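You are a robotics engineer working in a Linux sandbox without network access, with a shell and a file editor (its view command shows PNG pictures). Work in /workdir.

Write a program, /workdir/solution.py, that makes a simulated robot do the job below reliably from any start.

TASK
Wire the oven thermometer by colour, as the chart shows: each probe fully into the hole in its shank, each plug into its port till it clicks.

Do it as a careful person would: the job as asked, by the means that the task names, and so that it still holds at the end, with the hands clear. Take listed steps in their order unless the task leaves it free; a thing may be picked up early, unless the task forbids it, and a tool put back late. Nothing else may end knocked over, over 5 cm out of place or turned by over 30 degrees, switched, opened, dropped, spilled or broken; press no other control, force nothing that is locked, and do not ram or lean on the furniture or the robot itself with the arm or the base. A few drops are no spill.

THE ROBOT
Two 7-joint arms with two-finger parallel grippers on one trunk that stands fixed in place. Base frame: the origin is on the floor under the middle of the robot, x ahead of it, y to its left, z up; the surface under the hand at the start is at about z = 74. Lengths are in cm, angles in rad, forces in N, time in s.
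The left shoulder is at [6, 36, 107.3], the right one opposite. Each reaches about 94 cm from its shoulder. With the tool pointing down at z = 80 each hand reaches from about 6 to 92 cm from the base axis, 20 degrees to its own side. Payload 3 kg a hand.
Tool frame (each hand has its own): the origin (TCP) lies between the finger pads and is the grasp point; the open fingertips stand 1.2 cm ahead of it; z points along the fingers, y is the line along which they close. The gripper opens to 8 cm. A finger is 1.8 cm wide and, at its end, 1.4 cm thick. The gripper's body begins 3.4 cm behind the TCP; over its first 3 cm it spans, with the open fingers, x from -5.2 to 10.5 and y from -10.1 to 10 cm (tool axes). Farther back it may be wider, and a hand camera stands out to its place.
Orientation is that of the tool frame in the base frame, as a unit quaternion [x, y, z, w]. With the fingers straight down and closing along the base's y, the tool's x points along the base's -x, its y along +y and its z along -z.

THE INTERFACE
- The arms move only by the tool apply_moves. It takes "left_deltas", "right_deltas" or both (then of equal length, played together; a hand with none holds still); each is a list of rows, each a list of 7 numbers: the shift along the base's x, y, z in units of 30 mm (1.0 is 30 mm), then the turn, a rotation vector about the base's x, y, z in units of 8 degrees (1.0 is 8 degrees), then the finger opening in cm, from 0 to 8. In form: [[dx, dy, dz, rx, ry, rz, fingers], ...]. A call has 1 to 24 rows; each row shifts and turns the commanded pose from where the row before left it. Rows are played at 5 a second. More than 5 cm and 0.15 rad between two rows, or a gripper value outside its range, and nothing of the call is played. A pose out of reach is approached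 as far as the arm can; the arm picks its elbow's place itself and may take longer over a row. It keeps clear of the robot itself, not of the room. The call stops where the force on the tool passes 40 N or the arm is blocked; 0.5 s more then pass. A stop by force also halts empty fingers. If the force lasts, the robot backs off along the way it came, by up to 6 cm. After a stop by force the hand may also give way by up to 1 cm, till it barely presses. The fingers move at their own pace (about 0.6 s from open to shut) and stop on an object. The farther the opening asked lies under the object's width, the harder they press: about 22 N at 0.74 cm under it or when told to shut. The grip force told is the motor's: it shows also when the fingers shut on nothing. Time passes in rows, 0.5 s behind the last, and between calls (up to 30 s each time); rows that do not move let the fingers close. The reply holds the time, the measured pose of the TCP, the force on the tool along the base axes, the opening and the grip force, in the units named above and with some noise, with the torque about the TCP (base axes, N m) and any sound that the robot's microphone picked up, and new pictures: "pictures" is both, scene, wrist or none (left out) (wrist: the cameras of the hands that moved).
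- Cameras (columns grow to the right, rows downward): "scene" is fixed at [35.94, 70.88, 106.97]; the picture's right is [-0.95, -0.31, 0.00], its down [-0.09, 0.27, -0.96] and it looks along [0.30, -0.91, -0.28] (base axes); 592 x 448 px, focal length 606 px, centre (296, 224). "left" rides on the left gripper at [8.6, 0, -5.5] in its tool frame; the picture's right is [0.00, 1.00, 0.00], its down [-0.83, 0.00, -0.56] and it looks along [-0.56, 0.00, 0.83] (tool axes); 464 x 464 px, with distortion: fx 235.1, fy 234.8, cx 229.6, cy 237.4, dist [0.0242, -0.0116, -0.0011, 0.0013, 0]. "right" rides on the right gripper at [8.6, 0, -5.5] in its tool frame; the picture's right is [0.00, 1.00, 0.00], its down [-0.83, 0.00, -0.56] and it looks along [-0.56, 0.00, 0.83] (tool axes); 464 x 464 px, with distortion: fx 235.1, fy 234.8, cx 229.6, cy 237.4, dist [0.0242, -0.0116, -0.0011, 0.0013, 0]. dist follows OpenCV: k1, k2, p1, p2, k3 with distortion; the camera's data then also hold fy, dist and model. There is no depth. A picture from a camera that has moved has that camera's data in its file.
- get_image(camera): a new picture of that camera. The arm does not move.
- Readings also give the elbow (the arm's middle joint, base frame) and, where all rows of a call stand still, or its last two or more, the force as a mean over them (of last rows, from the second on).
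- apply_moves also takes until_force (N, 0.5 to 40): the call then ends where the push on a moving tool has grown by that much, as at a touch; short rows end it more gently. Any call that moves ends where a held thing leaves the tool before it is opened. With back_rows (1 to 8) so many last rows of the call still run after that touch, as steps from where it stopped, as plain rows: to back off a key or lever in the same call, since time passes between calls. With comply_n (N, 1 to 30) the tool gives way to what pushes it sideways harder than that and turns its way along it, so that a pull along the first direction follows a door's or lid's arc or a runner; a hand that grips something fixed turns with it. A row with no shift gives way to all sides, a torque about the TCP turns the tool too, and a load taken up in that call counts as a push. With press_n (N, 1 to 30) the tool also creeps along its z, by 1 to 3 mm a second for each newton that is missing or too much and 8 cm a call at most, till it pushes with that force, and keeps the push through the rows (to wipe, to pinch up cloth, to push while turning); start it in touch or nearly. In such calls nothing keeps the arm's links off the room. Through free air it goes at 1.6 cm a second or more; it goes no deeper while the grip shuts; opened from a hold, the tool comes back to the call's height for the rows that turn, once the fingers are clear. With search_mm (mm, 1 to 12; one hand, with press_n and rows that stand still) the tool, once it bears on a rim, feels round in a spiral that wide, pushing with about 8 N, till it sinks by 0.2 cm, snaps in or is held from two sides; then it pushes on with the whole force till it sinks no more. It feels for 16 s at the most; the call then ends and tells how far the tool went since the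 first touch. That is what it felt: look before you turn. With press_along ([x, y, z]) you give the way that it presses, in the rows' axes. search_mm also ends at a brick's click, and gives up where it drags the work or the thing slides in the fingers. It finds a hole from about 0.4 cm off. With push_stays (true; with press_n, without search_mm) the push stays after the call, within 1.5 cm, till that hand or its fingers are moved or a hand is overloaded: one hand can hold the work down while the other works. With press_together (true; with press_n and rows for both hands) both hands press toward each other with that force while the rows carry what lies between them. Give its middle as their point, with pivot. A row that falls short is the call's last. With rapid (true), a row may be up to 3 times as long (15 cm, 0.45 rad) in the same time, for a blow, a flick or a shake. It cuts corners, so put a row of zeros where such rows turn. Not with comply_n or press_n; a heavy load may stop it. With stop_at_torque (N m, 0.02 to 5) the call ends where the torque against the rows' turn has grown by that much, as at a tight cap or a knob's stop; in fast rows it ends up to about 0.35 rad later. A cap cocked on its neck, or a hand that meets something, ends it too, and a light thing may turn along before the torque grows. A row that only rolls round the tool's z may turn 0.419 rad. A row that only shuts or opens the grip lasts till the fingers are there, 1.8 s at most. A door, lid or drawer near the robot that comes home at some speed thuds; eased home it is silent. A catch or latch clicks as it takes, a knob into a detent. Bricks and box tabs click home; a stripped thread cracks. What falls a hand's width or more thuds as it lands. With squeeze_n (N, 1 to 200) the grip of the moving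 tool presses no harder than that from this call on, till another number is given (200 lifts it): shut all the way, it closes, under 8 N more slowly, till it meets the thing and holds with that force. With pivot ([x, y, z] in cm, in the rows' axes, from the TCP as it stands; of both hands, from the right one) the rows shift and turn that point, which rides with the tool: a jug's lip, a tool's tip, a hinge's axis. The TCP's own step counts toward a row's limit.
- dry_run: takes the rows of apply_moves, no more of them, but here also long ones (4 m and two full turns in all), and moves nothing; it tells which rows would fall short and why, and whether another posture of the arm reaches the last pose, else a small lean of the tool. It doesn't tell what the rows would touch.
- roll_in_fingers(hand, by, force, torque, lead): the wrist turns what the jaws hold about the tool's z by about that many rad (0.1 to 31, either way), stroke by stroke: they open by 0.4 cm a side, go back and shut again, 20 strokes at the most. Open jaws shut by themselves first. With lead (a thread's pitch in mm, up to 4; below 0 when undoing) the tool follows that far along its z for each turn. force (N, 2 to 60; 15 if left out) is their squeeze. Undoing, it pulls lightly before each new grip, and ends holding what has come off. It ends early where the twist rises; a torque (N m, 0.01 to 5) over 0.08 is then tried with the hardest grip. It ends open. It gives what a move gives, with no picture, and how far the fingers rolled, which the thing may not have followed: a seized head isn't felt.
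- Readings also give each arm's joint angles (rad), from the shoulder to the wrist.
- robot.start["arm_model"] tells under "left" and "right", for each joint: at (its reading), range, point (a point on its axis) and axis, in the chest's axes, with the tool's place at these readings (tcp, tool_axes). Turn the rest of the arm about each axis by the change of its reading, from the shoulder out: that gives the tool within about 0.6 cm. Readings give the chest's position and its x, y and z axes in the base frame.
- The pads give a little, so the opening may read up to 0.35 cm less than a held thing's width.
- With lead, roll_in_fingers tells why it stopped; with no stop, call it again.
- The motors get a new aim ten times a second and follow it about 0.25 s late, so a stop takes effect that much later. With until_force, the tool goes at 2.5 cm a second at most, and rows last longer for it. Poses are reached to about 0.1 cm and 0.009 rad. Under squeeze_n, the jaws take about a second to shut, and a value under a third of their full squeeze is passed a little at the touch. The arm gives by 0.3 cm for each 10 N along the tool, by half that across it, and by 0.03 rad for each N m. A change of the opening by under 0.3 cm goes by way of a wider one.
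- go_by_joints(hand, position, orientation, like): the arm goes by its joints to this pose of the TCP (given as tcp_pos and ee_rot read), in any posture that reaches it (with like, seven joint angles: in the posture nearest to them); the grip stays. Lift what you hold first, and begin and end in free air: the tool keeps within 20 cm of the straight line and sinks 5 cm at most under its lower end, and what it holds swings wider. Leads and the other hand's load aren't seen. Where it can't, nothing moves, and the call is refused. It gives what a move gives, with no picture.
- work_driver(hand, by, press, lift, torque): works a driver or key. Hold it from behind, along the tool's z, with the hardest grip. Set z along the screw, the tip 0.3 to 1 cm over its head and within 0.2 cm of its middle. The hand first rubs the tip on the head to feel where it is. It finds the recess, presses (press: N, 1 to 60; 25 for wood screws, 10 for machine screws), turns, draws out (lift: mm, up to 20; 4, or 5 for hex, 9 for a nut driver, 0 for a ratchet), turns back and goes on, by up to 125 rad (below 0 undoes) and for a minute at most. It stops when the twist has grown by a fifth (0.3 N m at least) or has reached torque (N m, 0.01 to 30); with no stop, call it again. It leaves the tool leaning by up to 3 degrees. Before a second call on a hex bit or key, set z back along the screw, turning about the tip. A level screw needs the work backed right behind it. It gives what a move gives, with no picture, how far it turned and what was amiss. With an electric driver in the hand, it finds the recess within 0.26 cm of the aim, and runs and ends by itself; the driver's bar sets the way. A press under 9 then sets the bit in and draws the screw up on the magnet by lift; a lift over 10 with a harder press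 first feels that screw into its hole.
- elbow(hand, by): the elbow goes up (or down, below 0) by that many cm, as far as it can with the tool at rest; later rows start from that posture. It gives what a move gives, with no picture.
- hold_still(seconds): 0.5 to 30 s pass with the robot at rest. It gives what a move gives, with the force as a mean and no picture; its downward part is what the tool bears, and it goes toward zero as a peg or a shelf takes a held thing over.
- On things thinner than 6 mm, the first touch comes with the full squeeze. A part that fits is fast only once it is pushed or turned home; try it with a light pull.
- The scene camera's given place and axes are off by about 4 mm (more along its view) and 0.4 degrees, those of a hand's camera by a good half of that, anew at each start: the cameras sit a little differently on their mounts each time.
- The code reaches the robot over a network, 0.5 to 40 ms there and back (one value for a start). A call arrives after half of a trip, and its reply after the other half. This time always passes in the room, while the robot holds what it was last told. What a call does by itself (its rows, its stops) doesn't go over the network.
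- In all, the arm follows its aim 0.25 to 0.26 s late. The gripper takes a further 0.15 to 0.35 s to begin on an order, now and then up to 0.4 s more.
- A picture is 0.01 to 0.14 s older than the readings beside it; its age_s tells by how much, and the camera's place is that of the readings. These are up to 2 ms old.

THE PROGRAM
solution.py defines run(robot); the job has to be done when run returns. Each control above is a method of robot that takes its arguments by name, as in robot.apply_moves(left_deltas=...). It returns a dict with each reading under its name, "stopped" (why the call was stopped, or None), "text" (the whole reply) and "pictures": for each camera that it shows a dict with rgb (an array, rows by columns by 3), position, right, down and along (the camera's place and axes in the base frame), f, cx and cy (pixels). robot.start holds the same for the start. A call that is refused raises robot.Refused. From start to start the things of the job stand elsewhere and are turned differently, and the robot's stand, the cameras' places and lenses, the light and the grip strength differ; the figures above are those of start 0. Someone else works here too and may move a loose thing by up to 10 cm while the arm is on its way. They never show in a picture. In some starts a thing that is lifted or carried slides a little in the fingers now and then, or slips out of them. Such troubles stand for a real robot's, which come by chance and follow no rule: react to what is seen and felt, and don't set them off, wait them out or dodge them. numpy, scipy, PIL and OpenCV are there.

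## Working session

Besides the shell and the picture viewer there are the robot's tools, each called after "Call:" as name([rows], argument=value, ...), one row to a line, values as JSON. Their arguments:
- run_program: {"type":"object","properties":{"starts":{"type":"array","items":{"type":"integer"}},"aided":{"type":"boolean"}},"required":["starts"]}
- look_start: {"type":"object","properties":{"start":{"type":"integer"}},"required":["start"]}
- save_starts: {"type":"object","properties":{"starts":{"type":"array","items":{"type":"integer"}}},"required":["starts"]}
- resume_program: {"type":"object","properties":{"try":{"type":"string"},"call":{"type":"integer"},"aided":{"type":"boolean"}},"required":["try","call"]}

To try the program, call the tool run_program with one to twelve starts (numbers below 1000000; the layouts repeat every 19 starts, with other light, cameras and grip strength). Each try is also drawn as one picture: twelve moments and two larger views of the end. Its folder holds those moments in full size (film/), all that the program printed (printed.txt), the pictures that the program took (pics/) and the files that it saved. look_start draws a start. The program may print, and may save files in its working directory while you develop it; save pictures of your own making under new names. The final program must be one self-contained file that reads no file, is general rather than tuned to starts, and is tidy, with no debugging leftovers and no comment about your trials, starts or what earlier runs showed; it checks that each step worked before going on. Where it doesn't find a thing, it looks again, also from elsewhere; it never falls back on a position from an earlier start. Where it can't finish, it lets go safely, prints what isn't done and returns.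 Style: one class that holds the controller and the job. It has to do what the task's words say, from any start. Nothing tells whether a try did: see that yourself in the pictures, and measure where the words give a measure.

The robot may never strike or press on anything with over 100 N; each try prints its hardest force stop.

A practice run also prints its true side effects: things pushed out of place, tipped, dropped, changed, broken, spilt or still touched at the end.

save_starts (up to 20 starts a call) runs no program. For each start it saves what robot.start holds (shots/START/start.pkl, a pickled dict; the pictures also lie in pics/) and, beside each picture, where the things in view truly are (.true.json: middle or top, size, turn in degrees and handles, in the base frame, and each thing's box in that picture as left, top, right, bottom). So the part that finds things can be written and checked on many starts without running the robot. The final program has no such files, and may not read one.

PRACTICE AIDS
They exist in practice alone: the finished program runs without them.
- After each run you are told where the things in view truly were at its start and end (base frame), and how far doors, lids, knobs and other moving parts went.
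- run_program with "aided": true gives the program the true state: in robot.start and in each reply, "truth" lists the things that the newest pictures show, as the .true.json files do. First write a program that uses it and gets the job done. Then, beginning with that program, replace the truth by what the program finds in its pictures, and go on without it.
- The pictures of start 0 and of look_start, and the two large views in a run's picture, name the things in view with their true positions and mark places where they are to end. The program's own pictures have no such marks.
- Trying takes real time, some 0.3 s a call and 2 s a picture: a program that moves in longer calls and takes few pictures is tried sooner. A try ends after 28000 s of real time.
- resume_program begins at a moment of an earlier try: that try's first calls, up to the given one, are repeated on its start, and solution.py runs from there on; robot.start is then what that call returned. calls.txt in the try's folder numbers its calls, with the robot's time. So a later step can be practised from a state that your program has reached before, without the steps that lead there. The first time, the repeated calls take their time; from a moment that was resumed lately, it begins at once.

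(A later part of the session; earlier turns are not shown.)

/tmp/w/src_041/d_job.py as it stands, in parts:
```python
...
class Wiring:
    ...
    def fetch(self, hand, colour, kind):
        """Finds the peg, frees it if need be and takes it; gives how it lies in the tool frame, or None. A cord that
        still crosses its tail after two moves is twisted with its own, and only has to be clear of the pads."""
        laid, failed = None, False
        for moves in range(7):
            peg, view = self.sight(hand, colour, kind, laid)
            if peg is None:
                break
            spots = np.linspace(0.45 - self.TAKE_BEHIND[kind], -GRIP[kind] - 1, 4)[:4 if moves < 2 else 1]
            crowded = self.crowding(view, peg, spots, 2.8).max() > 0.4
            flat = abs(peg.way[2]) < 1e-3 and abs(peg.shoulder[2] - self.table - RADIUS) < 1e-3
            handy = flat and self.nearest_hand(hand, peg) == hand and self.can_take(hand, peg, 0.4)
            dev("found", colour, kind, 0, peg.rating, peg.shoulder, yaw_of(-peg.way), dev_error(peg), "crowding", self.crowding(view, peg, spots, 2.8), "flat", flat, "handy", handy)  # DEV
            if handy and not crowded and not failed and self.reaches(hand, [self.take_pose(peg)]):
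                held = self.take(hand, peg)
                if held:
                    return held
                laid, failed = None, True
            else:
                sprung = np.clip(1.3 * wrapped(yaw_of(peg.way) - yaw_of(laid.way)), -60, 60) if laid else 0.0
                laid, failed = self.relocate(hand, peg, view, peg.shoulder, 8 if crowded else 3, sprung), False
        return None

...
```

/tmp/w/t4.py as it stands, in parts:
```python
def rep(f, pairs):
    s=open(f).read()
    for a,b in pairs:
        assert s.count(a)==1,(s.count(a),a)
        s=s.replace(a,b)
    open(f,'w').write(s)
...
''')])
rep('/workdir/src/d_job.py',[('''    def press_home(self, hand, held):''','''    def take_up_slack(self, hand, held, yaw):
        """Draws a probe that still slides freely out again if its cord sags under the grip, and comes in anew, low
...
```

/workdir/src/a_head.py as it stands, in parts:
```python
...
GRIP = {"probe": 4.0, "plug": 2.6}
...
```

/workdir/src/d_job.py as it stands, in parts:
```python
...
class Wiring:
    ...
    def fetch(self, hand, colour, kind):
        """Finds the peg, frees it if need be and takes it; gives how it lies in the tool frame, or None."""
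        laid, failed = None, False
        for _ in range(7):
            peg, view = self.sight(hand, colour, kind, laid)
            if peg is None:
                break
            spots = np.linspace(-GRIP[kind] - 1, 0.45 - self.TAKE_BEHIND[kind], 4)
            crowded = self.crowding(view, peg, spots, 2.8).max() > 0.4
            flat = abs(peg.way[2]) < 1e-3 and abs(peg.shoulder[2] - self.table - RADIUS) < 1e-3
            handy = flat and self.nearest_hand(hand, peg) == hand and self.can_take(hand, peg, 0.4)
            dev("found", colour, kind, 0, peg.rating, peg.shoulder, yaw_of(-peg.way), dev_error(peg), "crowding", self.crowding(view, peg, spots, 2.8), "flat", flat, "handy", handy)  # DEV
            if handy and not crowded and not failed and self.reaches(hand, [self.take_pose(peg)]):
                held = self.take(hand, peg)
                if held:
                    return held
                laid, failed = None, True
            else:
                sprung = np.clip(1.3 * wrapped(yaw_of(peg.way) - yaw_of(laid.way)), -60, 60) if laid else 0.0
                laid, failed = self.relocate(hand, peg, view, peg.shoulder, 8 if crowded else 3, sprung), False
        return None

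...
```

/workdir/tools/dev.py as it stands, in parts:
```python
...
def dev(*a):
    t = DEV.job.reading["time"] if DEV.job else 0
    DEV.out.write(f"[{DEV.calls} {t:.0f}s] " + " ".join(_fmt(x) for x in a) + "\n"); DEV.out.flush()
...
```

```bash
cd /workdir && sed -n 748,810p src/d_job.py; cat /tmp/w/t4.py | head -20; cat tools/odd.sh; ls
```

```text
        """Moves a plug away that lies so near its probe's hole that the slack of the cord would come down on it."""
        hole, plug = self.holes[colour], self.lying.get((colour, "plug"))
        if plug and distance(plug.shoulder, hole) < 17:
            plug, view = self.sight(hand, colour, "plug", plug)
            dev("spread", colour)  # DEV
            if plug:
                self.relocate(hand, plug, view, hole, 23)

    # -------------------------------------------------------------------------------------------- setting in

    def over_socket(self, held, yaw, height):
        """The pose that holds the peg upright with its tip this high over its socket."""
        tilt = float(np.clip(np.degrees(np.arctan2(held.way[0], held.way[2])), self.LEAN - 12, self.LEAN + 5))
        return self.socket(held.colour, held.kind) + UP * height - tool_axes(yaw, tilt) @ tip_of(held), yaw, tilt

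    def tip_offset(self, hand, held):
        """Where the held peg's tip is, seen from its socket."""
        return self.tcp(hand) + self.axes(hand) @ tip_of(held) - self.socket(held.colour, held.kind)

    def is_outer_probe(self, peg):
        return peg.kind == "probe" and any(peg.colour == colours[1] for _, colours in self.shares())

    def way_in(self, hand, held):
        """The heading with which the peg is best set in; the course on which it comes (None: that heading), and
        lengths for this last stretch.

        A cord arches the way the fingers point and trails along the course, or toward its plug. So a probe comes down
        a long lane that slants in from the hand's own side, with the fingers pointing farther outward: its cord passes
        beside the hole. An inner probe comes from nearer the front, so that the outer one keeps its cord from the
        bones; where the other inner one stands, there is no room to turn the fingers outward."""
        side, ahead = SIDE[hand], yaw_of(self.tin()[1])
        if held.kind == "plug":
            return -62 * side, None, [5]
        if self.is_outer_probe(held):
            plug = self.lying.get((held.colour, "plug"))
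            bearing = abs(yaw_of(plug.shoulder - self.holes[held.colour])) if plug else 135
            return ahead + np.clip(bearing - 122, -5, 22) * side, ahead - 55 * side, [13, 9, 5]
        cramped = (dict(self.shares())[other_hand(hand)][0], "probe") in self.seated
        return ahead + (-5 if cramped else 22) * side, ahead - 22 * side, [19, 15, 11, 5]

    def approach(self, hand, held, best, course=None, lanes=(0,)):
        """Takes the lowest clear way to over the socket, with a roomy heading near the best one that lets the hand
        get away again. Gives that heading, or None if the peg didn't get there."""
        options, yaws = [], best + np.arange(-54, 60, 6)
        for yaw in yaws[yaws * SIDE[hand] < self.ACROSS]:
            seat = self.over_socket(held, yaw, -METAL[held.kind])
            body = seat[0] + BODY_POINTS @ tool_axes(*seat[1:]).T
            options.append((abs(yaw - best) / 40 - 2 * min(self.known_distance(body).min(), 1.0), yaw, seat))
        options.sort(key=lambda option: option[0])
        for (_, yaw, seat), lane in itertools.product(options[:10], lanes):
            hover = self.over_socket(held, yaw, self.HOVER)
            gate = hover[0] - heading(yaw if course is None else course) * lane, *hover[1:]
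            for height in np.linspace(hover[0][2] + 0.5, max(hover[0][2] + 0.5, self.table + 17.5), 4):
                path = [at_height(self.pose(hand), height), at_height(gate, height)]
                if self.room_between(*path, held) > 2:
                    break
            if self.reaches(hand, [*path, hover, seat, drawn_back(seat), self.high(drawn_back(seat))]):
                dev("carry", height - self.table, yaw, lane)  # DEV
                arrived = self.move(hand, *path, hover, step=2.2)
                return yaw if arrived and self.reading[hand + "_grip_width"] > 0.9 else None
        return None

    def shed_cord(self, hand, held, yaw, view):
def rep(f, pairs):
    s=open(f).read()
    for a,b in pairs:
        assert s.count(a)==1,(s.count(a),a)
        s=s.replace(a,b)
    open(f,'w').write(s)
rep('/workdir/src/b_vision.py',[('''def stands(view, colour, kind, socket):''','''def cord_below(view, colour, socket, height):
    """Whether the holding hand's view shows the probe's cord beside the needle, up to this height over the hole."""
    step = 0.05
    left = unit(np.cross(UP, socket - view.eye))
    points = socket + np.arange(0.3, height, step)[:, None, None] * UP + np.arange(-18, 19)[:, None] * step * left
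    shown = (sample(view, view.tint[colour], points) > CORD_TINT[colour]).astype(np.uint8)
    dev("below", cv2.morphologyEx(shown, cv2.MORPH_OPEN, np.ones((3, 3), np.uint8)).sum() * step ** 2)  # DEV
    return cv2.morphologyEx(shown, cv2.MORPH_OPEN, np.ones((3, 3), np.uint8)).sum() * step ** 2 > 0.12


def stands(view, colour, kind, socket):'''),
('''(tint[:, 5:-5] > (0.72 if colour == "red" else 0.4))''','''(tint[:, 5:-5] > CORD_TINT[colour])''')])
rep('/workdir/src/a_head.py',[('''CORD = 42.0
''','''CORD = 42.0
#!/bin/bash
# odd.sh RUN: unusual events per start
cd /workdir; for d in runs/$(printf %03d $1)_*; do echo "== ${d#*start} met $(grep -c ' met ' $d/dev.txt) reloc $(grep -c relocate $d/dev.txt)"; grep -h "shed (\|no watcher\|uncover.*((\|spread\|STOP\|stopped\|HEARD\|MOVED\|failed\|CAUGHT\|mistaken\|no plan\|regripped\|RESULT.*False\|Error\|review ((" $d/dev.txt | cut -c1-100; done
__pycache__
pics
runs
shots
solution.py
src
start0
tools
view
```

```bash
cd /workdir && cat > /tmp/w/u1.py <<'EOF'
exec(open('/tmp/w/t4.py').read().split("rep('/workdir/src/b_vision.py'")[0])
rep('/workdir/src/d_job.py',[('''        """Finds the peg, frees it if need be and takes it; gives how it lies in the tool frame, or None."""
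        laid, failed = None, False
        for _ in range(7):
''','''        """Finds the peg, frees it if need be and takes it; gives how it lies in the tool frame, or None. A cord that
        still crosses its tail after two moves is twisted with its own, and only has to be clear of the pads."""
        laid, failed = None, False
        for moves in range(7):
'''),
('''            spots = np.linspace(-GRIP[kind] - 1, 0.45 - self.TAKE_BEHIND[kind], 4)
''','''            spots = np.linspace(0.45 - self.TAKE_BEHIND[kind], -GRIP[kind] - 1, 4)[:4 if moves < 2 else 1]
''')])
EOF
python3 /tmp/w/u1.py && tools/build.sh final && mkdir -p /tmp/w/src_base && cp src/* /tmp/w/src_base/ && ls runs | grep 041; cat tools/replay.py; sed -n 150,185p runs/041_start252/calls.txt | cut -c1-200
```

```text
1553 solution.py
041_start240
041_start241
041_start242
041_start243
041_start244
041_start245
041_start246
041_start248
041_start250
041_start251
041_start252
041_start253
__name__='x'
exec(open('/workdir/tools/top.py').read())
exec(open('/workdir/src/d_job.py').read())
import re
def dev(*a): pass
def job_at(L,call):
    """Wiring as it was just after the look of this call; maps rebuilt from search and inspect views."""
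    J=Wiring(SimpleNamespace(start={'chest position':[0,0,107.3]}))
    for e in L:
        if e['call']>call: break
        if e['holes']:
            J.ports,J.holes,J.table,J.lying=e['ports'],e['holes'],e['table'],dict(e['lying']); J.seated={k:True for k in e['seated']}
            if any(k in e['tag'] for k in('<search','inspect')): J.update_map(ev(e))
            last=e
    J.reading=last['read']
    return J,last
def found(d):
    for l in open(d+'/dev.txt'):
        w=l.split()
        if len(w)>4 and w[2]=='found':
            m=re.search(r'\[([^\]]*)\] (\S+)',l.split('] ',1)[1]); sh=np.array(list(map(float,m.group(1).split())))
            yield int(w[0][1:]),SimpleNamespace(colour=w[3],kind=w[4],shoulder=sh,way=-heading(float(m.group(2))),rating=float(w[6])),l
def strip(run,start,lo,hi,cols=5,size=300,tags=None):
    d,L=load(run,start); ims=[];lab=[]
    for e in L:
        if lo<=e['call']<=hi and (not tags or any(t in e['tag'] for t in tags)):
            ims.append(cv2.resize(bgr(ev(e))[::-1,::-1],(size,size),interpolation=cv2.INTER_AREA)); lab.append(f"{e['call']} {e['cam'][0]} {e['tag'][:18]}")
    montage(ims,'/workdir/view/a.png',cols,1.0,None,labels=lab)
150 245.8 s apply_moves
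151 247.8 s apply_moves
152 248.5 s apply_moves
153 249.2 s apply_moves
154 249.9 s apply_moves
155 251.8 s apply_moves
156 253.3 s apply_moves
157 253.3 s dry_run
158 254.4 s apply_moves
159 255.1 s apply_moves
160 255.2 s dry_run
161 258.9 s apply_moves
162 259.7 s apply_moves
163 263.4 s apply_moves
164 265.4 s apply_moves
165 266.1 s apply_moves
166 268.4 s apply_moves
167 278.9 s apply_moves
168 281.2 s apply_moves
169 286.6 s apply_moves
170 288.7 s apply_moves
171 290.7 s apply_moves
172 292.1 s apply_moves
173 293.4 s apply_moves
174 297.1 s apply_moves
175 297.8 s apply_moves
176 300.3 s apply_moves
177 301.0 s apply_moves
178 304.6 s apply_moves
179 305.4 s apply_moves
180 305.7 s dry_run
181 307.4 s apply_moves
182 308.9 s apply_moves
183 310.0 s apply_moves
184 310.7 s apply_moves
185 313.1 s apply_moves
```

```bash
cd /workdir && grep -n "" runs/041_start252/dev.txt | sed -n 1,110p | cut -c1-190
```

```text
1:[27 51s] fit [8 8 7 7 7 8 8 8 8 6 8 8] [0.08 0.17 0.43] [ 0.11  0.    0.04  0.13  0.08 -0.06  0.13  0.2  -0.23 -0.14  0.09 -0.03]
2:[27 51s] calibrated table 74.01 [56.1  -0.34 77.21] [66.28 11.97 79.95 66.39  5.16 79.94 66.51 -1.65 79.94 66.63 -8.45 79.95]
3:[30 60s] uncover red ()
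4:[34 66s] found red probe 0 0.90 [57.22 29.43 74.63] 32.33  crowding [0. 0. 0. 0.] flat True handy False
5:[34 66s] crowding [0. 0. 0. 0. 0. 0. 0. 0. 0. 0. 0. 0. 0. 0. 0. 0. 0. 0. 0. 0. 0. 0.] [0. 0. 0. 0. 0. 0. 0. 0. 0. 0. 0. 0. 0. 0. 0. 0. 0. 0. 0. 0. 0. 0.]
6:[39 75s] relocate -2.10 ([58.99 30.56 75.47] 32.33 0) ([59.51 27.05 75.53] 25.00 0) True 1.15
7:[39 75s] lift 1.80
8:[46 86s] found red probe 0 0.97 [57.67 26.02 74.63] 26.75  crowding [0.   0.01 0.01 0.01] flat True handy True
9:[51 92s] took 1.16 0.98 [1.47 0.04 2.71] [0.71 0.01 0.7 ] 
10:[53 95s] carry 16.98 1.90 13
11:[57 104s] watch 29 102 6.14
12:[60 113s] fitheld (0.68 0.64 2.90 [-0.15 -0.02  0.05] )
13:[60 113s] held 0.68 48.05 2.86 1.15
14:[60 113s] trace 0.57 [0.8 0.8 1.6 2.  1.4 1.2]
15:[60 113s] socket 0.82 [-0.01 -0.05  0.  ]
16:[64 117s] aimed [0.09 0.02 0.33]
17:[65 119s] met [ 0.09 -0.06] 0.20 [-0.4 -0.1 -0.2]
18:[67 120s] carry 16.90 1.90 0
19:[70 122s] watch 29 102 6.28
20:[73 131s] fitheld (0.70 0.58 0.00 [ 0.    0.08 -0.01] )
21:[73 131s] held 0.70 48.05 2.87 1.15
22:[73 131s] trace 0.72 [1.  1.4 2.2 1.4 1.1 1.1]
23:[74 131s] carry 16.91 19.90 14
24:[76 135s] trace 0.45 [1.2 0.4 0.  0.8 0.4 0.4]
25:[76 135s] shed ((1.20 1.90) (inf 19.90))
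26:[76 135s] socket 0.82 [-0.04 -0.03  0.  ]
27:[80 139s] aimed [ 0.06 -0.07  0.22]
28:[81 142s] met [-0.03 -0.05] 1.34 [0.4 1.2 1.2]
29:[82 143s] below 0.00
30:[83 147s] pushed [-0.02 -0.01] 3.65 True [-0.9 -0.1  1.2]
31:[84 148s] ease [-0.9  0.2 -0.1]
32:[86 151s] RESULT red probe True True
33:[88 155s] uncover yellow ()
34:[92 162s] found yellow probe 0 0.86 [47.49 20.66 74.63] -32.76  crowding [0.01 0.01 0.01 0.01] flat True handy True
35:[98 171s] took 1.12 0.95 [ 1.34 -0.15  2.72] [ 0.7  -0.05  0.71] 
36:[100 173s] carry 16.90 23.08 19
37:[104 181s] watch 29 78 4.45
38:[107 190s] fitheld (0.61 0.53 5.51 [-0.53 -0.02 -0.  ] )
39:[107 190s] held 0.61 50.17 2.80 1.11
40:[107 190s] trace 0.13 [-3.5 -3.2 -2.4 -2.5 -3.3 -3.5]
41:[107 190s] socket 0.82 [ 0.03 -0.05  0.  ]
42:[110 193s] aimed [ 0.   -0.02  0.27]
43:[111 196s] met [-0.12  0.08] 1.32 [ 0.1 -0.5  2.5]
44:[112 197s] below 0.18
45:[112 197s] slack 9 0.80
46:[119 204s] aimed [-0.01 -0.1   0.3 ]
47:[120 206s] met [ 0.12 -0.18] 0.03 [-0.4  0.3  0.4]
48:[122 207s] carry 16.83 23.08 0
49:[125 209s] watch 29 78 4.81
50:[128 217s] fitheld (0.62 0.52 1.22 [-0.04 -0.01  0.11] )
51:[128 217s] held 0.62 50.91 2.68 1.11
52:[128 217s] trace 0.26 [-3.5 -2.9 -2.2 -2.6 -1.8 -1. ]
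53:[128 217s] socket 0.83 [-0.17  0.14  0.  ]
54:[132 222s] aimed [-0.12  0.01  0.38]
55:[133 224s] met [-0.05  0.01] 1.34 [-0.3 -0.9  0.9]
56:[134 225s] below 0.19
57:[134 225s] slack 9 0.80
58:[141 233s] aimed [ 0.05 -0.04  0.36]
59:[142 234s] met [ 0.   -0.05] -0.04 [0.2 0.1 0.9]
60:[144 236s] carry 16.73 23.08 0
61:[147 237s] watch 29 78 4.83
62:[150 246s] fitheld (0.59 0.51 -6.60 [0.73 0.04 0.06] )
63:[150 246s] held 0.59 44.45 2.77 1.11
64:[150 246s] trace 0.26 [-3.5 -3.  -2.3 -2.6 -1.8 -1. ]
65:[150 246s] socket 0.84 [-0.12  0.12  0.  ]
66:[154 250s] aimed [-0.06 -0.04  0.29]
67:[155 252s] met [-0.27 -0.03] 0.19 [-0.4 -0.6  0.1]
68:[157 253s] carry 16.81 23.08 0
69:[160 255s] watch 29 78 4.47
70:[163 263s] fitheld (0.50 0.49 -7.10 [ 0.9  -0.14  0.  ] )
71:[163 263s] held 0.50 37.48 2.97 1.11
72:[163 263s] trace 0.17 [-3.5 -3.4 -2.7 -2.7 -3.5 -3.5]
73:[163 263s] socket 0.82 [0.02 0.01 0.  ]
74:[165 266s] aimed [0.01 0.01 0.29]
75:[166 268s] met [-0.04  0.04] 0.54 [-0.4 -0.1  0.5]
76:[167 279s] searched [-0.94 -0.26] 4.46 False [-0.2 -0.1  1.6]
77:[173 293s] RESULT yellow probe False False
78:[175 298s] uncover yellow ()
79:[179 305s] found yellow probe 0 0.98 [44.09 18.28 74.63] -26.80  crowding [0.   0.02 0.03 0.03] flat True handy True
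80:[184 311s] took 1.14 1.00 [1.42 0.02 2.86] [0.71 0.01 0.71] 
81:[186 313s] carry 17.06 23.30 19
82:[190 321s] watch 29 78 4.39
83:[193 329s] fitheld (0.59 0.57 1.72 [-0.11  0.03  0.  ] )
84:[193 329s] held 0.59 46.30 3.00 1.14
85:[193 329s] trace 0.17 [-3.5 -3.5 -3.2 -3.2 -3.5 -3.5]
86:[193 329s] socket 0.82 [0.67 0.37 0.  ]
87:[197 334s] aimed [-0.07  0.03  0.23]
88:[198 336s] met [-0.   -0.03] 1.28 [-0.5 -0.3  0.8]
89:[199 337s] below 0.17
90:[199 337s] slack 9 0.80
91:[206 344s] aimed [ 0.06 -0.03  0.33]
92:[207 347s] met [-0.03  0.01] 1.32 [-0.9 -0.7  0.9]
93:[208 348s] below 0.17
94:[208 348s] slack 14 0.80
95:[215 357s] aimed [-0.01  0.01  0.31]
96:[216 360s] met [-0.02  0.01] 1.35 [-0.5 -0.2  1.5]
97:[217 364s] pushed [-0.   -0.07] 3.60 True [-0.8 -0.8  0.9]
98:[218 365s] ease [-0.4 -0.2 -0.2]
99:[220 368s] RESULT yellow probe True True
100:[221 371s] posture left (1.99 0.46 -1.96 2.41 0.52 0.98 -0.31)
101:[226 383s] uncover blue ()
102:[230 389s] found blue probe 0 0.77 [ 52.96 -30.07  74.63] 34.67  crowding [0.   0.01 0.02 0.02] flat True handy False
103:[230 389s] crowding [0. 0. 0. 0. 0. 0. 0. 0. 0. 0. 0. 0. 0. 0. 0. 0. 0. 0. 0. 0. 0. 0.] [0. 0. 0. 0. 0. 0. 0. 0. 0. 0. 0. 0. 0. 0. 0. 0. 0. 0. 0. 0. 0. 0.]
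104:[235 399s] relocate -3.90 ([ 56.16 -27.85  75.47] 34.67 0) ([ 59.87 -29.65  75.53] 55.00 0) True 1.10
105:[235 399s] lift 1.80
106:[242 411s] found blue probe 0 0.81 [ 57.64 -32.87  74.63] 54.12  crowding [0.   0.   0.02 0.03] flat True handy True
107:[247 416s] took 1.13 0.74 [1.52 0.04 3.06] [0.71 0.01 0.71] 
108:[249 417s] carry 17.28 -9.35 13
109:[253 426s] watch 29 90 5.53
110:[256 434s] fitheld (0.71 0.25 1.90 [-0.07  0.1   0.09] )
```

```bash
cd /workdir && cat src/a_head.py
```

```text
"""Wires an oven thermometer by colour: the four probes into their shanks, then the four plugs into their ports.

Probes and plugs ("pegs") lie flat. A hand takes one leaning back by 45 degrees and sets it in leaning forward by
45 degrees, after the other hand's camera has seen from the side how it sits in the fingers. A peg that cannot be
taken so where it lies is first pinched from above and laid down in a free place.
Lengths are in cm, angles in degrees, forces in N.
"""
import itertools
from types import SimpleNamespace

import cv2
import numpy as np
from scipy.ndimage import maximum_filter1d
from scipy.optimize import least_squares, linear_sum_assignment
from scipy.spatial.distance import cdist
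from scipy.spatial.transform import Rotation

HANDS = ("left", "right")
SIDE = {"left": 1, "right": -1}
COLOURS = ("red", "yellow", "green", "blue")
KINDS = ("probe", "plug")
UP = np.array([0.0, 0.0, 1.0])

# A peg is placed by its shoulder (where the metal meets the grip) and by the way that its tip points.
METAL = {"probe": 3.6, "plug": 1.4}
GRIP = {"probe": 4.0, "plug": 2.6}
RELIEF = 1.0
RADIUS, METAL_RADIUS = 0.62, 0.16
CORD = 42.0

PORT_HEIGHT, PORT_PITCH, PORT_RADIUS = 3.2, 3.1, 1.17
HOLE_HEIGHT, HOLE_PITCH, HOLE_RADIUS, RING_RADIUS = 5.9, 6.8, 0.28, 0.43
TIE_HEIGHT, TIE_DISTANCE = 4.3, 6.9
HOLE_MATCH = 0.55

# The hand camera's place and its axes (right, down, along) in the tool frame.
CAMERA_PLACE = np.array([8.6, 0.0, -5.5])
CAMERA_AXES = np.array([[0.0, -0.8274, -0.5616], [1.0, 0.0, 0.0], [0.0, -0.5616, 0.8274]])


# ---------------------------------------------------------------------------------------------------- geometry

def unit(v):
    v = np.asarray(v, float)
    return v / np.maximum(np.linalg.norm(v, axis=-1, keepdims=True), 1e-9)


def distance(a, b):
    return float(np.linalg.norm(np.asarray(a, float) - b))


def heading(yaw):
    yaw = np.radians(yaw)
    return np.stack([np.cos(yaw), np.sin(yaw), np.zeros_like(yaw)], -1)


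def yaw_of(v):
    return float(np.degrees(np.arctan2(v[1], v[0])))


def wrapped(angle):
    return (angle + 180) % 360 - 180


def trust(change, error):
    """The share of a measured change to believe, given the measurement's usual error."""
    return change ** 2 / (change ** 2 + error ** 2)


def tool_axes(yaw, tilt):
    """The tool's axes when the fingers lean by `tilt` from straight down toward the heading `yaw`."""
    ahead, sin, cos = heading(yaw), np.sin(np.radians(tilt)), np.cos(np.radians(tilt))
    x, z = -ahead * cos - UP * sin, ahead * sin - UP * cos
    return np.column_stack([x, np.cross(z, x), z])


def level_grid(middle, reach, step):
    """Points of the level square around `middle`; rows run along y and columns along x."""
    count = int(round(reach / step))
    x, y = np.meshgrid(np.arange(-count, count + 1) * step, np.arange(-count, count + 1) * step)
    return np.asarray(middle, float) + np.stack([x, y, np.zeros_like(x)], -1)
```

```bash
cd /workdir && cat /tmp/w/e.py; for d in runs/0[2-4]*; do [ -f $d/dev.txt ] && grep -B1 -A3 " searched " $d/dev.txt | awk -v d=$d '{print d": "$0}' ; done | cut -c1-150 | grep -B1 -A3 "searched" | head -150
```

```text
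exec(open('/workdir/tools/replay.py').read())
R=[]
for d in sorted(glob.glob('/workdir/runs/02[789]_*')+glob.glob('/workdir/runs/031_*')):
    L=pickle.load(open(d+'/log.pkl','rb'))
    lines=[l for l in open(d+'/dev.txt') if l.startswith('[')]
    T={}
    for i,e in enumerate(L):
        for t in e['truth'] or []: T[t['name']]=t
        if 'watch' in e and e['watch'].kind=='probe':
            own=L[i-1]; c=e['watch'].colour; h=own['cam']
            vo,va=ev(own),ev(e)
            peg=fit_held(vo,va,e['watch'])
            ah=np.cross(vo.tool[:,1],UP); ah=unit(ah*[1,1,0]); lf=np.cross(UP,ah)
            t=T[c+' probe']; sh=T.get(c+'-tied lamb shank')
            if sh is None: continue
            hole=np.array(sh['centre'])-3.1*heading(sh['yaw']); hole[2]=sh['foot_top_z'][1]
            est,q=fit_hole(vo,own['holes'][c],1.2); ea,qa=fit_hole(va,own['holes'][c],1.2)
            met=[l for l in lines if int(l.split()[0][1:])>e['call'] and l.split()[2] in('met','RESULT')][:1]
            if not met or ' met ' not in met[0]: continue
            depth=float(re.findall(r'-?\d+\.?\d*',met[0].split('] ',1)[-1])[2])
            cen=peg.shoulder-peg.way*.7-t['centre']; M=np.column_stack([ah,lf,UP])
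            R.append((COLOURS.index(c),depth<.9,*(cen@M),*((peg.way@M)[:2]*57.3),t['tilt'],*((own['holes'][c]-hole)@M),*((est-hole)@M)[:2],q,*((ea-hole)@M)[:2],qa,*((e['watch'].way@M)[:2]*57.3)))
a=np.array(R,float); pickle.dump(a,open('/tmp/w/e.pkl','wb'))
print('cols: centre err(ahead,left,up) | est way(ahead,left) deg, true tilt | known hole err(3) | own hole err(2),q | aside hole err(2),q | prior way')
for c in range(4):
    for m in (0,1):
        s=(a[:,0]==c)&(a[:,1]==m)
        print(COLOURS[c],'miss' if m else 'ok  ',s.sum(),np.median(a[s,2:],0).round(2)); print('        sd',(1.48*np.median(np.abs(a[s,2:]-np.median(a[s,2:],0)),0)).round(2))
runs/024_start24: [282 495s] met [-0.01  0.11] 0.07 [0.8 0.  0.3]
runs/024_start24: [283 498s] searched [-0.02  0.05] 1.37 True [0.8 1.4 0.8]
runs/024_start24: [284 499s] ease [ 0.6 -0.5  0.6]
runs/024_start24: [286 502s] RESULT green plug True True
runs/024_start24: [290 512s] found blue plug 0 0.78 [ 49.54 -26.48  74.64] 44.09 err[ 0.03 -0.02  0.04] tilt90 yaw-52.0 crowding [0. 0. 0. 0.] flat Tr
runs/024_start25: [240 424s] met [ 0.03 -0.01] 0.15 [-0.7  0.4 -0.1]
runs/024_start25: [241 428s] searched [0.04 0.03] 1.40 True [ 0.9 -0.9  1.1]
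runs/024_start25: [242 429s] ease [0.3 1.4 0.1]
runs/024_start25: [244 432s] RESULT red plug True True
runs/024_start25: [251 449s] found green plug 0 0.98 [ 51.72 -21.62  74.63] 4.70 err[ 0.02 -0.03  0.03] tilt90 yaw-86.0 crowding [0.05 0.03 0.   0.  ]
--
runs/024_start25: [301 529s] met [0.02 0.12] 0.01 [-0.8  0.5  1.1]
runs/024_start25: [302 534s] searched [0.16 0.3 ] 1.16 False [-0.7 -0.4  0.1]
runs/024_start25: [303 536s] pushed [0.17 0.29] 1.38 True [0.2 0.8 0.6]
runs/024_start25: [304 537s] ease [0.8 0.2 1. ]
runs/024_start25: [306 540s] RESULT blue plug True True
runs/024_start29: [195 349s] met [0.   0.03] 0.26 [ 0.2 -0.6 -1. ]
runs/024_start29: [196 353s] searched [0.01 0.05] 1.44 True [ 0.8 -0.3  0.7]
runs/024_start29: [197 354s] ease [ 0.1 -0.4 -1.5]
runs/024_start29: [199 357s] RESULT yellow plug True True
runs/024_start29: [203 367s] found red plug 0 0.99 [46.81 41.79 74.62] -29.71 err[-0.03  0.04  0.02] tilt90 yaw-127.0 crowding [0.08 0.07 0.04 0.01] f
runs/024_start34: [246 427s] met [0.   0.03] 0.34 [ 0.1 -0.6 -0.8]
runs/024_start34: [247 435s] searched [ 0.48 -0.05] 1.42 True [ 0.1 -0.7  2.2]
runs/024_start34: [248 436s] ease [0.5 1.1 0.7]
runs/024_start34: [250 439s] RESULT red plug True True
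runs/024_start34: [251 443s] posture left (-2.40 0.27 2.26 2.42 -0.27 0.90 0.04)
--
runs/024_start34: [275 485s] met [-0.04  0.03] 0.21 [-0.4  0.8  0.8]
runs/024_start34: [276 488s] searched [-0.07  0.05] 1.32 True [0.  1.5 1.9]
runs/024_start34: [277 489s] ease [-1.   0.3  0. ]
runs/024_start34: [279 492s] RESULT green plug True True
runs/024_start34: [283 502s] found blue plug 0 0.90 [ 40.02 -17.99  74.62] 27.11 err[-0.    0.01  0.02] tilt90 yaw-64.0 crowding [0.06 0.05 0.03 0.04]
runs/024_start35: [193 352s] met [-0.    0.02] 0.26 [-0.2 -0.1 -0.1]
runs/024_start35: [194 356s] searched [0.01 0.01] 1.38 True [-1.1 -0.2  1.2]
runs/024_start35: [195 357s] ease [-0.5 -0.7  0.3]
runs/024_start35: [197 360s] RESULT yellow plug True True
runs/024_start35: [201 369s] found red plug 0 0.97 [65.12 32.93 74.62] -32.63 err[-0.05  0.03 -0.08] tilt90 yaw57.0 crowding [0. 0. 0. 0.] flat True h
--
runs/024_start35: [217 394s] met [ 0.02 -0.02] 0.34 [ 0.4  0.8 -0.5]
runs/024_start35: [218 397s] searched [ 0.03 -0.  ] 1.38 True [-0.6  0.   0.6]
runs/024_start35: [219 398s] ease [ 0.   1.4 -0.4]
runs/024_start35: [221 402s] RESULT red plug True True
runs/024_start35: [228 418s] found green plug 0 0.97 [ 57.82 -10.3   74.62] 3.86 err[-0.08 -0.02 -0.38] tilt70 yaw93.0 crowding [0.18 0.19 0.18 0.14] 
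--
runs/024_start35: [417 750s] met [0.01 0.  ] 0.17 [ 0.  -1.3  0.3]
runs/024_start35: [418 754s] searched [ 0.04 -0.05] 1.39 True [0.1 0.3 1.5]
runs/024_start35: [419 755s] ease [-0.8 -0.5  0.1]
runs/024_start35: [421 758s] RESULT blue plug True True
runs/024_start35: [423 762s] review ()
runs/024_start36: [268 473s] met [ 0.05 -0.09] 0.09 [ 0.2 -0.4  0.3]
runs/024_start36: [269 478s] searched [ 0.11 -0.16] 1.40 True [-0.9  0.4  1.4]
runs/024_start36: [270 478s] ease [0.4 1.  1. ]
runs/024_start36: [272 481s] RESULT yellow plug True True
runs/024_start36: [276 491s] found red plug 0 0.98 [69.68 38.49 74.62] -60.20 err[0.03 0.03 0.02] tilt90 yaw-151.0 crowding [0.03 0.03 0.   0.  ] flat
--
runs/024_start36: [360 627s] met [-0.06 -0.05] 0.15 [-0.2 -0.9 -0.1]
runs/024_start36: [361 631s] searched [-0.04 -0.02] 1.37 True [ 0.3 -0.1  0.3]
runs/024_start36: [362 632s] ease [-1.1 -0.5 -0.6]
runs/024_start36: [364 635s] RESULT blue plug True True
runs/024_start36: [366 640s] review ()
runs/024_start37: [316 560s] met [-0.04  0.05] 0.17 [ 0.7 -0.5  0. ]
runs/024_start37: [317 563s] searched [-0.   -0.02] 1.07 False [ 0.4 -0.4 -0.2]
runs/024_start37: [318 565s] pushed [ 0.01 -0.01] 1.44 True [ 0.6 -1.   0.3]
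runs/024_start37: [319 566s] ease [0.4 0.5 0.3]
runs/024_start37: [321 569s] RESULT green plug True True
--
runs/024_start37: [355 626s] met [ 0.01 -0.02] 0.13 [-0.2 -0.2  0.2]
runs/024_start37: [356 629s] searched [ 0.01 -0.07] 1.39 True [ 0.7  0.1 -0.5]
runs/024_start37: [357 630s] ease [ 0.3 -0.2  0.1]
runs/024_start37: [359 633s] RESULT blue plug True True
runs/024_start37: [361 637s] review ()
runs/024_start38: [228 418s] met [ 0.03 -0.03] 0.13 [-1.2  0.   0.5]
runs/024_start38: [229 424s] searched [ 0.04 -0.  ] 1.36 True [0.8 0.2 1.1]
runs/024_start38: [230 425s] ease [-0.8  0.8  0.1]
runs/024_start38: [232 428s] RESULT red plug True True
runs/024_start38: [239 443s] found green plug 0 0.85 [ 56.18 -19.43  74.61] -0.20 err[-0.02 -0.03 -0.09] tilt88 yaw30.0 crowding [0.29 0.18 0.   0.  ]
--
runs/024_start38: [281 515s] met [0.   0.02] 0.30 [-0.4 -0.1 -0.4]
runs/024_start38: [282 519s] searched [ 0.03 -0.  ] 1.39 True [-1.1  1.9  1.3]
runs/024_start38: [283 520s] ease [-0.1  0.7  0.8]
runs/024_start38: [285 523s] RESULT green plug True True
runs/024_start38: [289 532s] found blue plug 0 0.77 [ 45.69 -27.66  74.61] -3.46 err[-0.01 -0.02  0.01] tilt90 yaw-93.0 crowding [0.07 0.07 0.06 0.03]
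--
runs/024_start38: [308 559s] met [0.02 0.06] 0.05 [ 0.5 -1.   0.2]
runs/024_start38: [309 562s] searched [ 0.04 -0.01] 1.38 True [ 0.   0.5 -0.1]
runs/024_start38: [310 563s] ease [ 0.5 -0.3 -0.3]
runs/024_start38: [312 566s] RESULT blue plug True True
runs/024_start38: [314 570s] review ()
runs/024_start39: [191 345s] met [-0.01 -0.08] 0.15 [ 0.7  0.3 -0.3]
runs/024_start39: [192 356s] searched [-0.35 -0.06] 1.23 False [1.8 0.2 0.4]
runs/024_start39: [193 357s] pushed [-0.36 -0.07] 1.26 False [0.6 0.1 1.6]
runs/024_start39: [194 359s] pushed [-0.36 -0.12] 1.28 True [ 0.5 -1.1  2.3]
runs/024_start39: [195 360s] ease [1.1 0.3 3.6]
--
runs/024_start39: [235 422s] met [-0.07 -0.07] 0.06 [0.6 0.5 0.1]
runs/024_start39: [236 433s] searched [-0.2   0.19] 1.38 True [-0.2  0.7  2. ]
runs/024_start39: [237 434s] ease [-1.   0.5  0. ]
runs/024_start39: [239 437s] RESULT red plug True True
runs/024_start39: [246 453s] found green plug 0 0.92 [50.89 -6.84 74.61] 43.90 err[-0.01 -0.08  0.01] tilt90 yaw134.0 crowding [0.09 0.07 0.07 0.07] f
--
runs/024_start39: [263 480s] met [ 0.03 -0.1 ] 0.09 [-0.2  2.   0.6]
runs/024_start39: [264 484s] searched [0.01 0.01] 1.41 True [ 0.2 -0.7  1.2]
runs/024_start39: [265 485s] ease [-0.9  0.5  1.2]
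runs/024_start39: [267 488s] RESULT green plug True True
runs/024_start39: [271 497s] found blue plug 0 0.86 [ 60.64 -19.82  74.61] 38.45 err[ 0.   -0.03  0.01] tilt90 yaw-56.0 crowding [0. 0. 0. 0.] flat Tr
--
runs/024_start39: [290 525s] met [ 0.01 -0.01] 0.29 [ 0.5 -0.1 -1.4]
runs/024_start39: [291 529s] searched [ 0.04 -0.04] 1.37 True [0.9 0.5 0.1]
runs/024_start39: [292 530s] ease [0.7 0.  0.4]
runs/024_start39: [294 533s] RESULT blue plug True True
runs/024_start39: [296 536s] review ()
runs/024_start51: [236 425s] met [ 0.06 -0.03] 0.03 [ 0.6  0.6 -0.7]
runs/024_start51: [237 430s] searched [ 0.01 -0.01] 1.29 True [-0.1 -0.7  1.2]
runs/024_start51: [238 431s] ease [ 0.2 -0.1  0. ]
runs/024_start51: [240 433s] RESULT yellow plug True True
runs/024_start51: [244 445s] found red plug 0 0.94 [72.85 36.08 74.63] -74.62 err[0.05 0.02 0.03] tilt90 yaw-165.0 crowding [0. 0. 0. 0.] flat True ha
--
runs/024_start51: [262 470s] met [0.01 0.02] 0.18 [-0.1  0.7  0.2]
runs/024_start51: [263 478s] searched [0.07 0.04] 1.34 True [ 0.1  0.7 -1.2]
runs/024_start51: [264 479s] ease [-0.4 -0.4 -2. ]
runs/024_start51: [266 481s] RESULT red plug True True
runs/024_start51: [270 493s] short right ([ 70.46 -19.02  94.56] 0 -22) ([ 70.45 -19.43  95.  ] 0.20 -22.15) (0.20 0.74 0.04 1.24 0.06 1.54 0.21)
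--
runs/024_start51: [315 567s] met [0.02 0.01] -0.02 [0.5 0.5 0.7]
runs/024_start51: [316 572s] searched [0.11 0.25] 0.76 False [0.  0.9 0.4]
runs/024_start51: [317 574s] pushed [0.1  0.26] 0.81 False [-2.2 -1.3  0.6]
runs/024_start51: [318 576s] pushed [0.09 0.22] 1.31 True [-0.5 -1.8  0. ]
runs/024_start51: [319 577s] ease [ 0.1 -0.6  0.9]
--
runs/024_start51: [343 615s] met [0.04 0.06] 0.06 [-0.3 -0.6  0.2]
runs/024_start51: [344 618s] searched [-0.02 -0.  ] 1.34 True [1.2 0.  0.1]
runs/024_start51: [345 619s] ease [0.2 0.9 0. ]
runs/024_start51: [347 622s] RESULT blue plug True True
runs/024_start51: [349 626s] review ()
runs/024_start70: [254 445s] met [ 0.04 -0.01] 0.10 [-0.2  1.4  0.2]
runs/024_start70: [255 448s] searched [0.03 0.05] 1.37 True [ 0.4 -0.2  1.4]
runs/024_start70: [256 449s] ease [0.3 0.1 0. ]
runs/024_start70: [258 452s] RESULT yellow plug True True
runs/024_start70: [262 462s] found red plug 0 0.93 [72.4  36.02 74.6 ] -65.95 err[-0.05  0.01  0.  ] tilt90 yaw-156.0 crowding [0.02 0.01 0.   0.  ] f
--
runs/024_start70: [348 610s] met [-0.02  0.04] -0.01 [ 0.2 -0.5 -0.3]
runs/024_start70: [349 627s] searched [-0.19  0.38] 0.07 False [-2.4 -1.1  8.9]
runs/024_start70: [351 629s] carry 13.14 62 0
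runs/024_start70: [354 632s] watch 26 115 6.01
runs/024_start70: [357 638s] fitheld (0.38 0.55 -8.73 [ 0.35 -0.05  0.07] err[0.23 0.41 0.06] tilt10 yaw-122.0)
--
runs/024_start70: [360 642s] met [-0.1   0.02] 0.03 [-0.3 -0.4  0. ]
runs/024_start70: [361 660s] searched [-0.16  0.13] 0.12 False [-0.6 -2.2  8.9]
runs/024_start70: [363 661s] carry 10.97 62 0
runs/024_start70: [366 663s] watch 26 115 6.00
```

```bash
cd /workdir && cat > /tmp/w/g.py <<'EOF'
import glob,re,collections,sys
C=collections.Counter()
for d in sorted(glob.glob('/workdir/runs/02[789]_*')+glob.glob('/workdir/runs/03[06]_*')):
    seq=[]
    for l in open(d+'/dev.txt'):
        w=l.split()
        if len(w)<3: continue
        if w[2]=='met': seq.append(float(re.findall(r'-?\d+\.?\d*',l.split('] ',1)[1])[2]))
        if w[2]=='searched': seq.append('S'+re.findall(r'-?\d+\.?\d*',l.split('] ',1)[1])[2])
        if w[2]=='RESULT':
            if w[4]=='probe':
                C[len([s for s in seq if not isinstance(s,str)])]+=1
                if len(seq)>2 or 'False' in l: print(d[-12:],w[3],seq,w[5:])
            seq=[]
print(sorted(C.items()))
EOF
python3 /tmp/w/g.py
```

```text
027_start108 red [1.4] ['True', 'False']
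027_start108 yellow [0.12, 0.28, 1.26] ['True', 'True']
/027_start40 yellow [0.15, 0.14, 0.12, 0.13, 'S5.21'] ['False', 'False']
/027_start49 blue [0.22, 0.14, 1.32] ['True', 'True']
/027_start54 red [1.0] ['True', 'False']
/027_start54 green [0.01, 0.04, 1.44] ['True', 'True']
/027_start58 yellow [-0.11, -0.11, -0.08, -0.11, 'S-0.06'] ['False', 'False']
/027_start58 green [1.31] ['True', 'False']
/027_start60 green [0.12, -0.05, 0.15, 1.33] ['True', 'True']
/027_start77 green [0.19, 1.42] ['True', 'False']
/028_start42 blue [1.34] ['True', 'False']
/028_start44 yellow [0.16, 0.1, 0.19, 0.16, 'S3.61'] ['True', 'True']
/028_start46 blue [] ['False', 'False']
/028_start47 blue [] ['False', 'False']
/029_start43 yellow [0.21, 0.08, 0.13, 1.18] ['True', 'True']
/029_start59 green [1.29] ['True', 'False']
/029_start79 blue [0.12, 0.15, 1.33] ['True', 'True']
030_start202 red [0.19, 0.26, 1.34] ['True', 'True']
030_start202 yellow [0.1, 0.2, 0.05, 1.24] ['True', 'True']
030_start207 yellow [0.11, 0.06] ['False', 'False']
036_start236 blue [0.03, 0.11, 1.26] ['True', 'True']
036_start249 green [1.4] ['True', 'False']
[(0, 2), (1, 199), (2, 32), (3, 6), (4, 6)]
```

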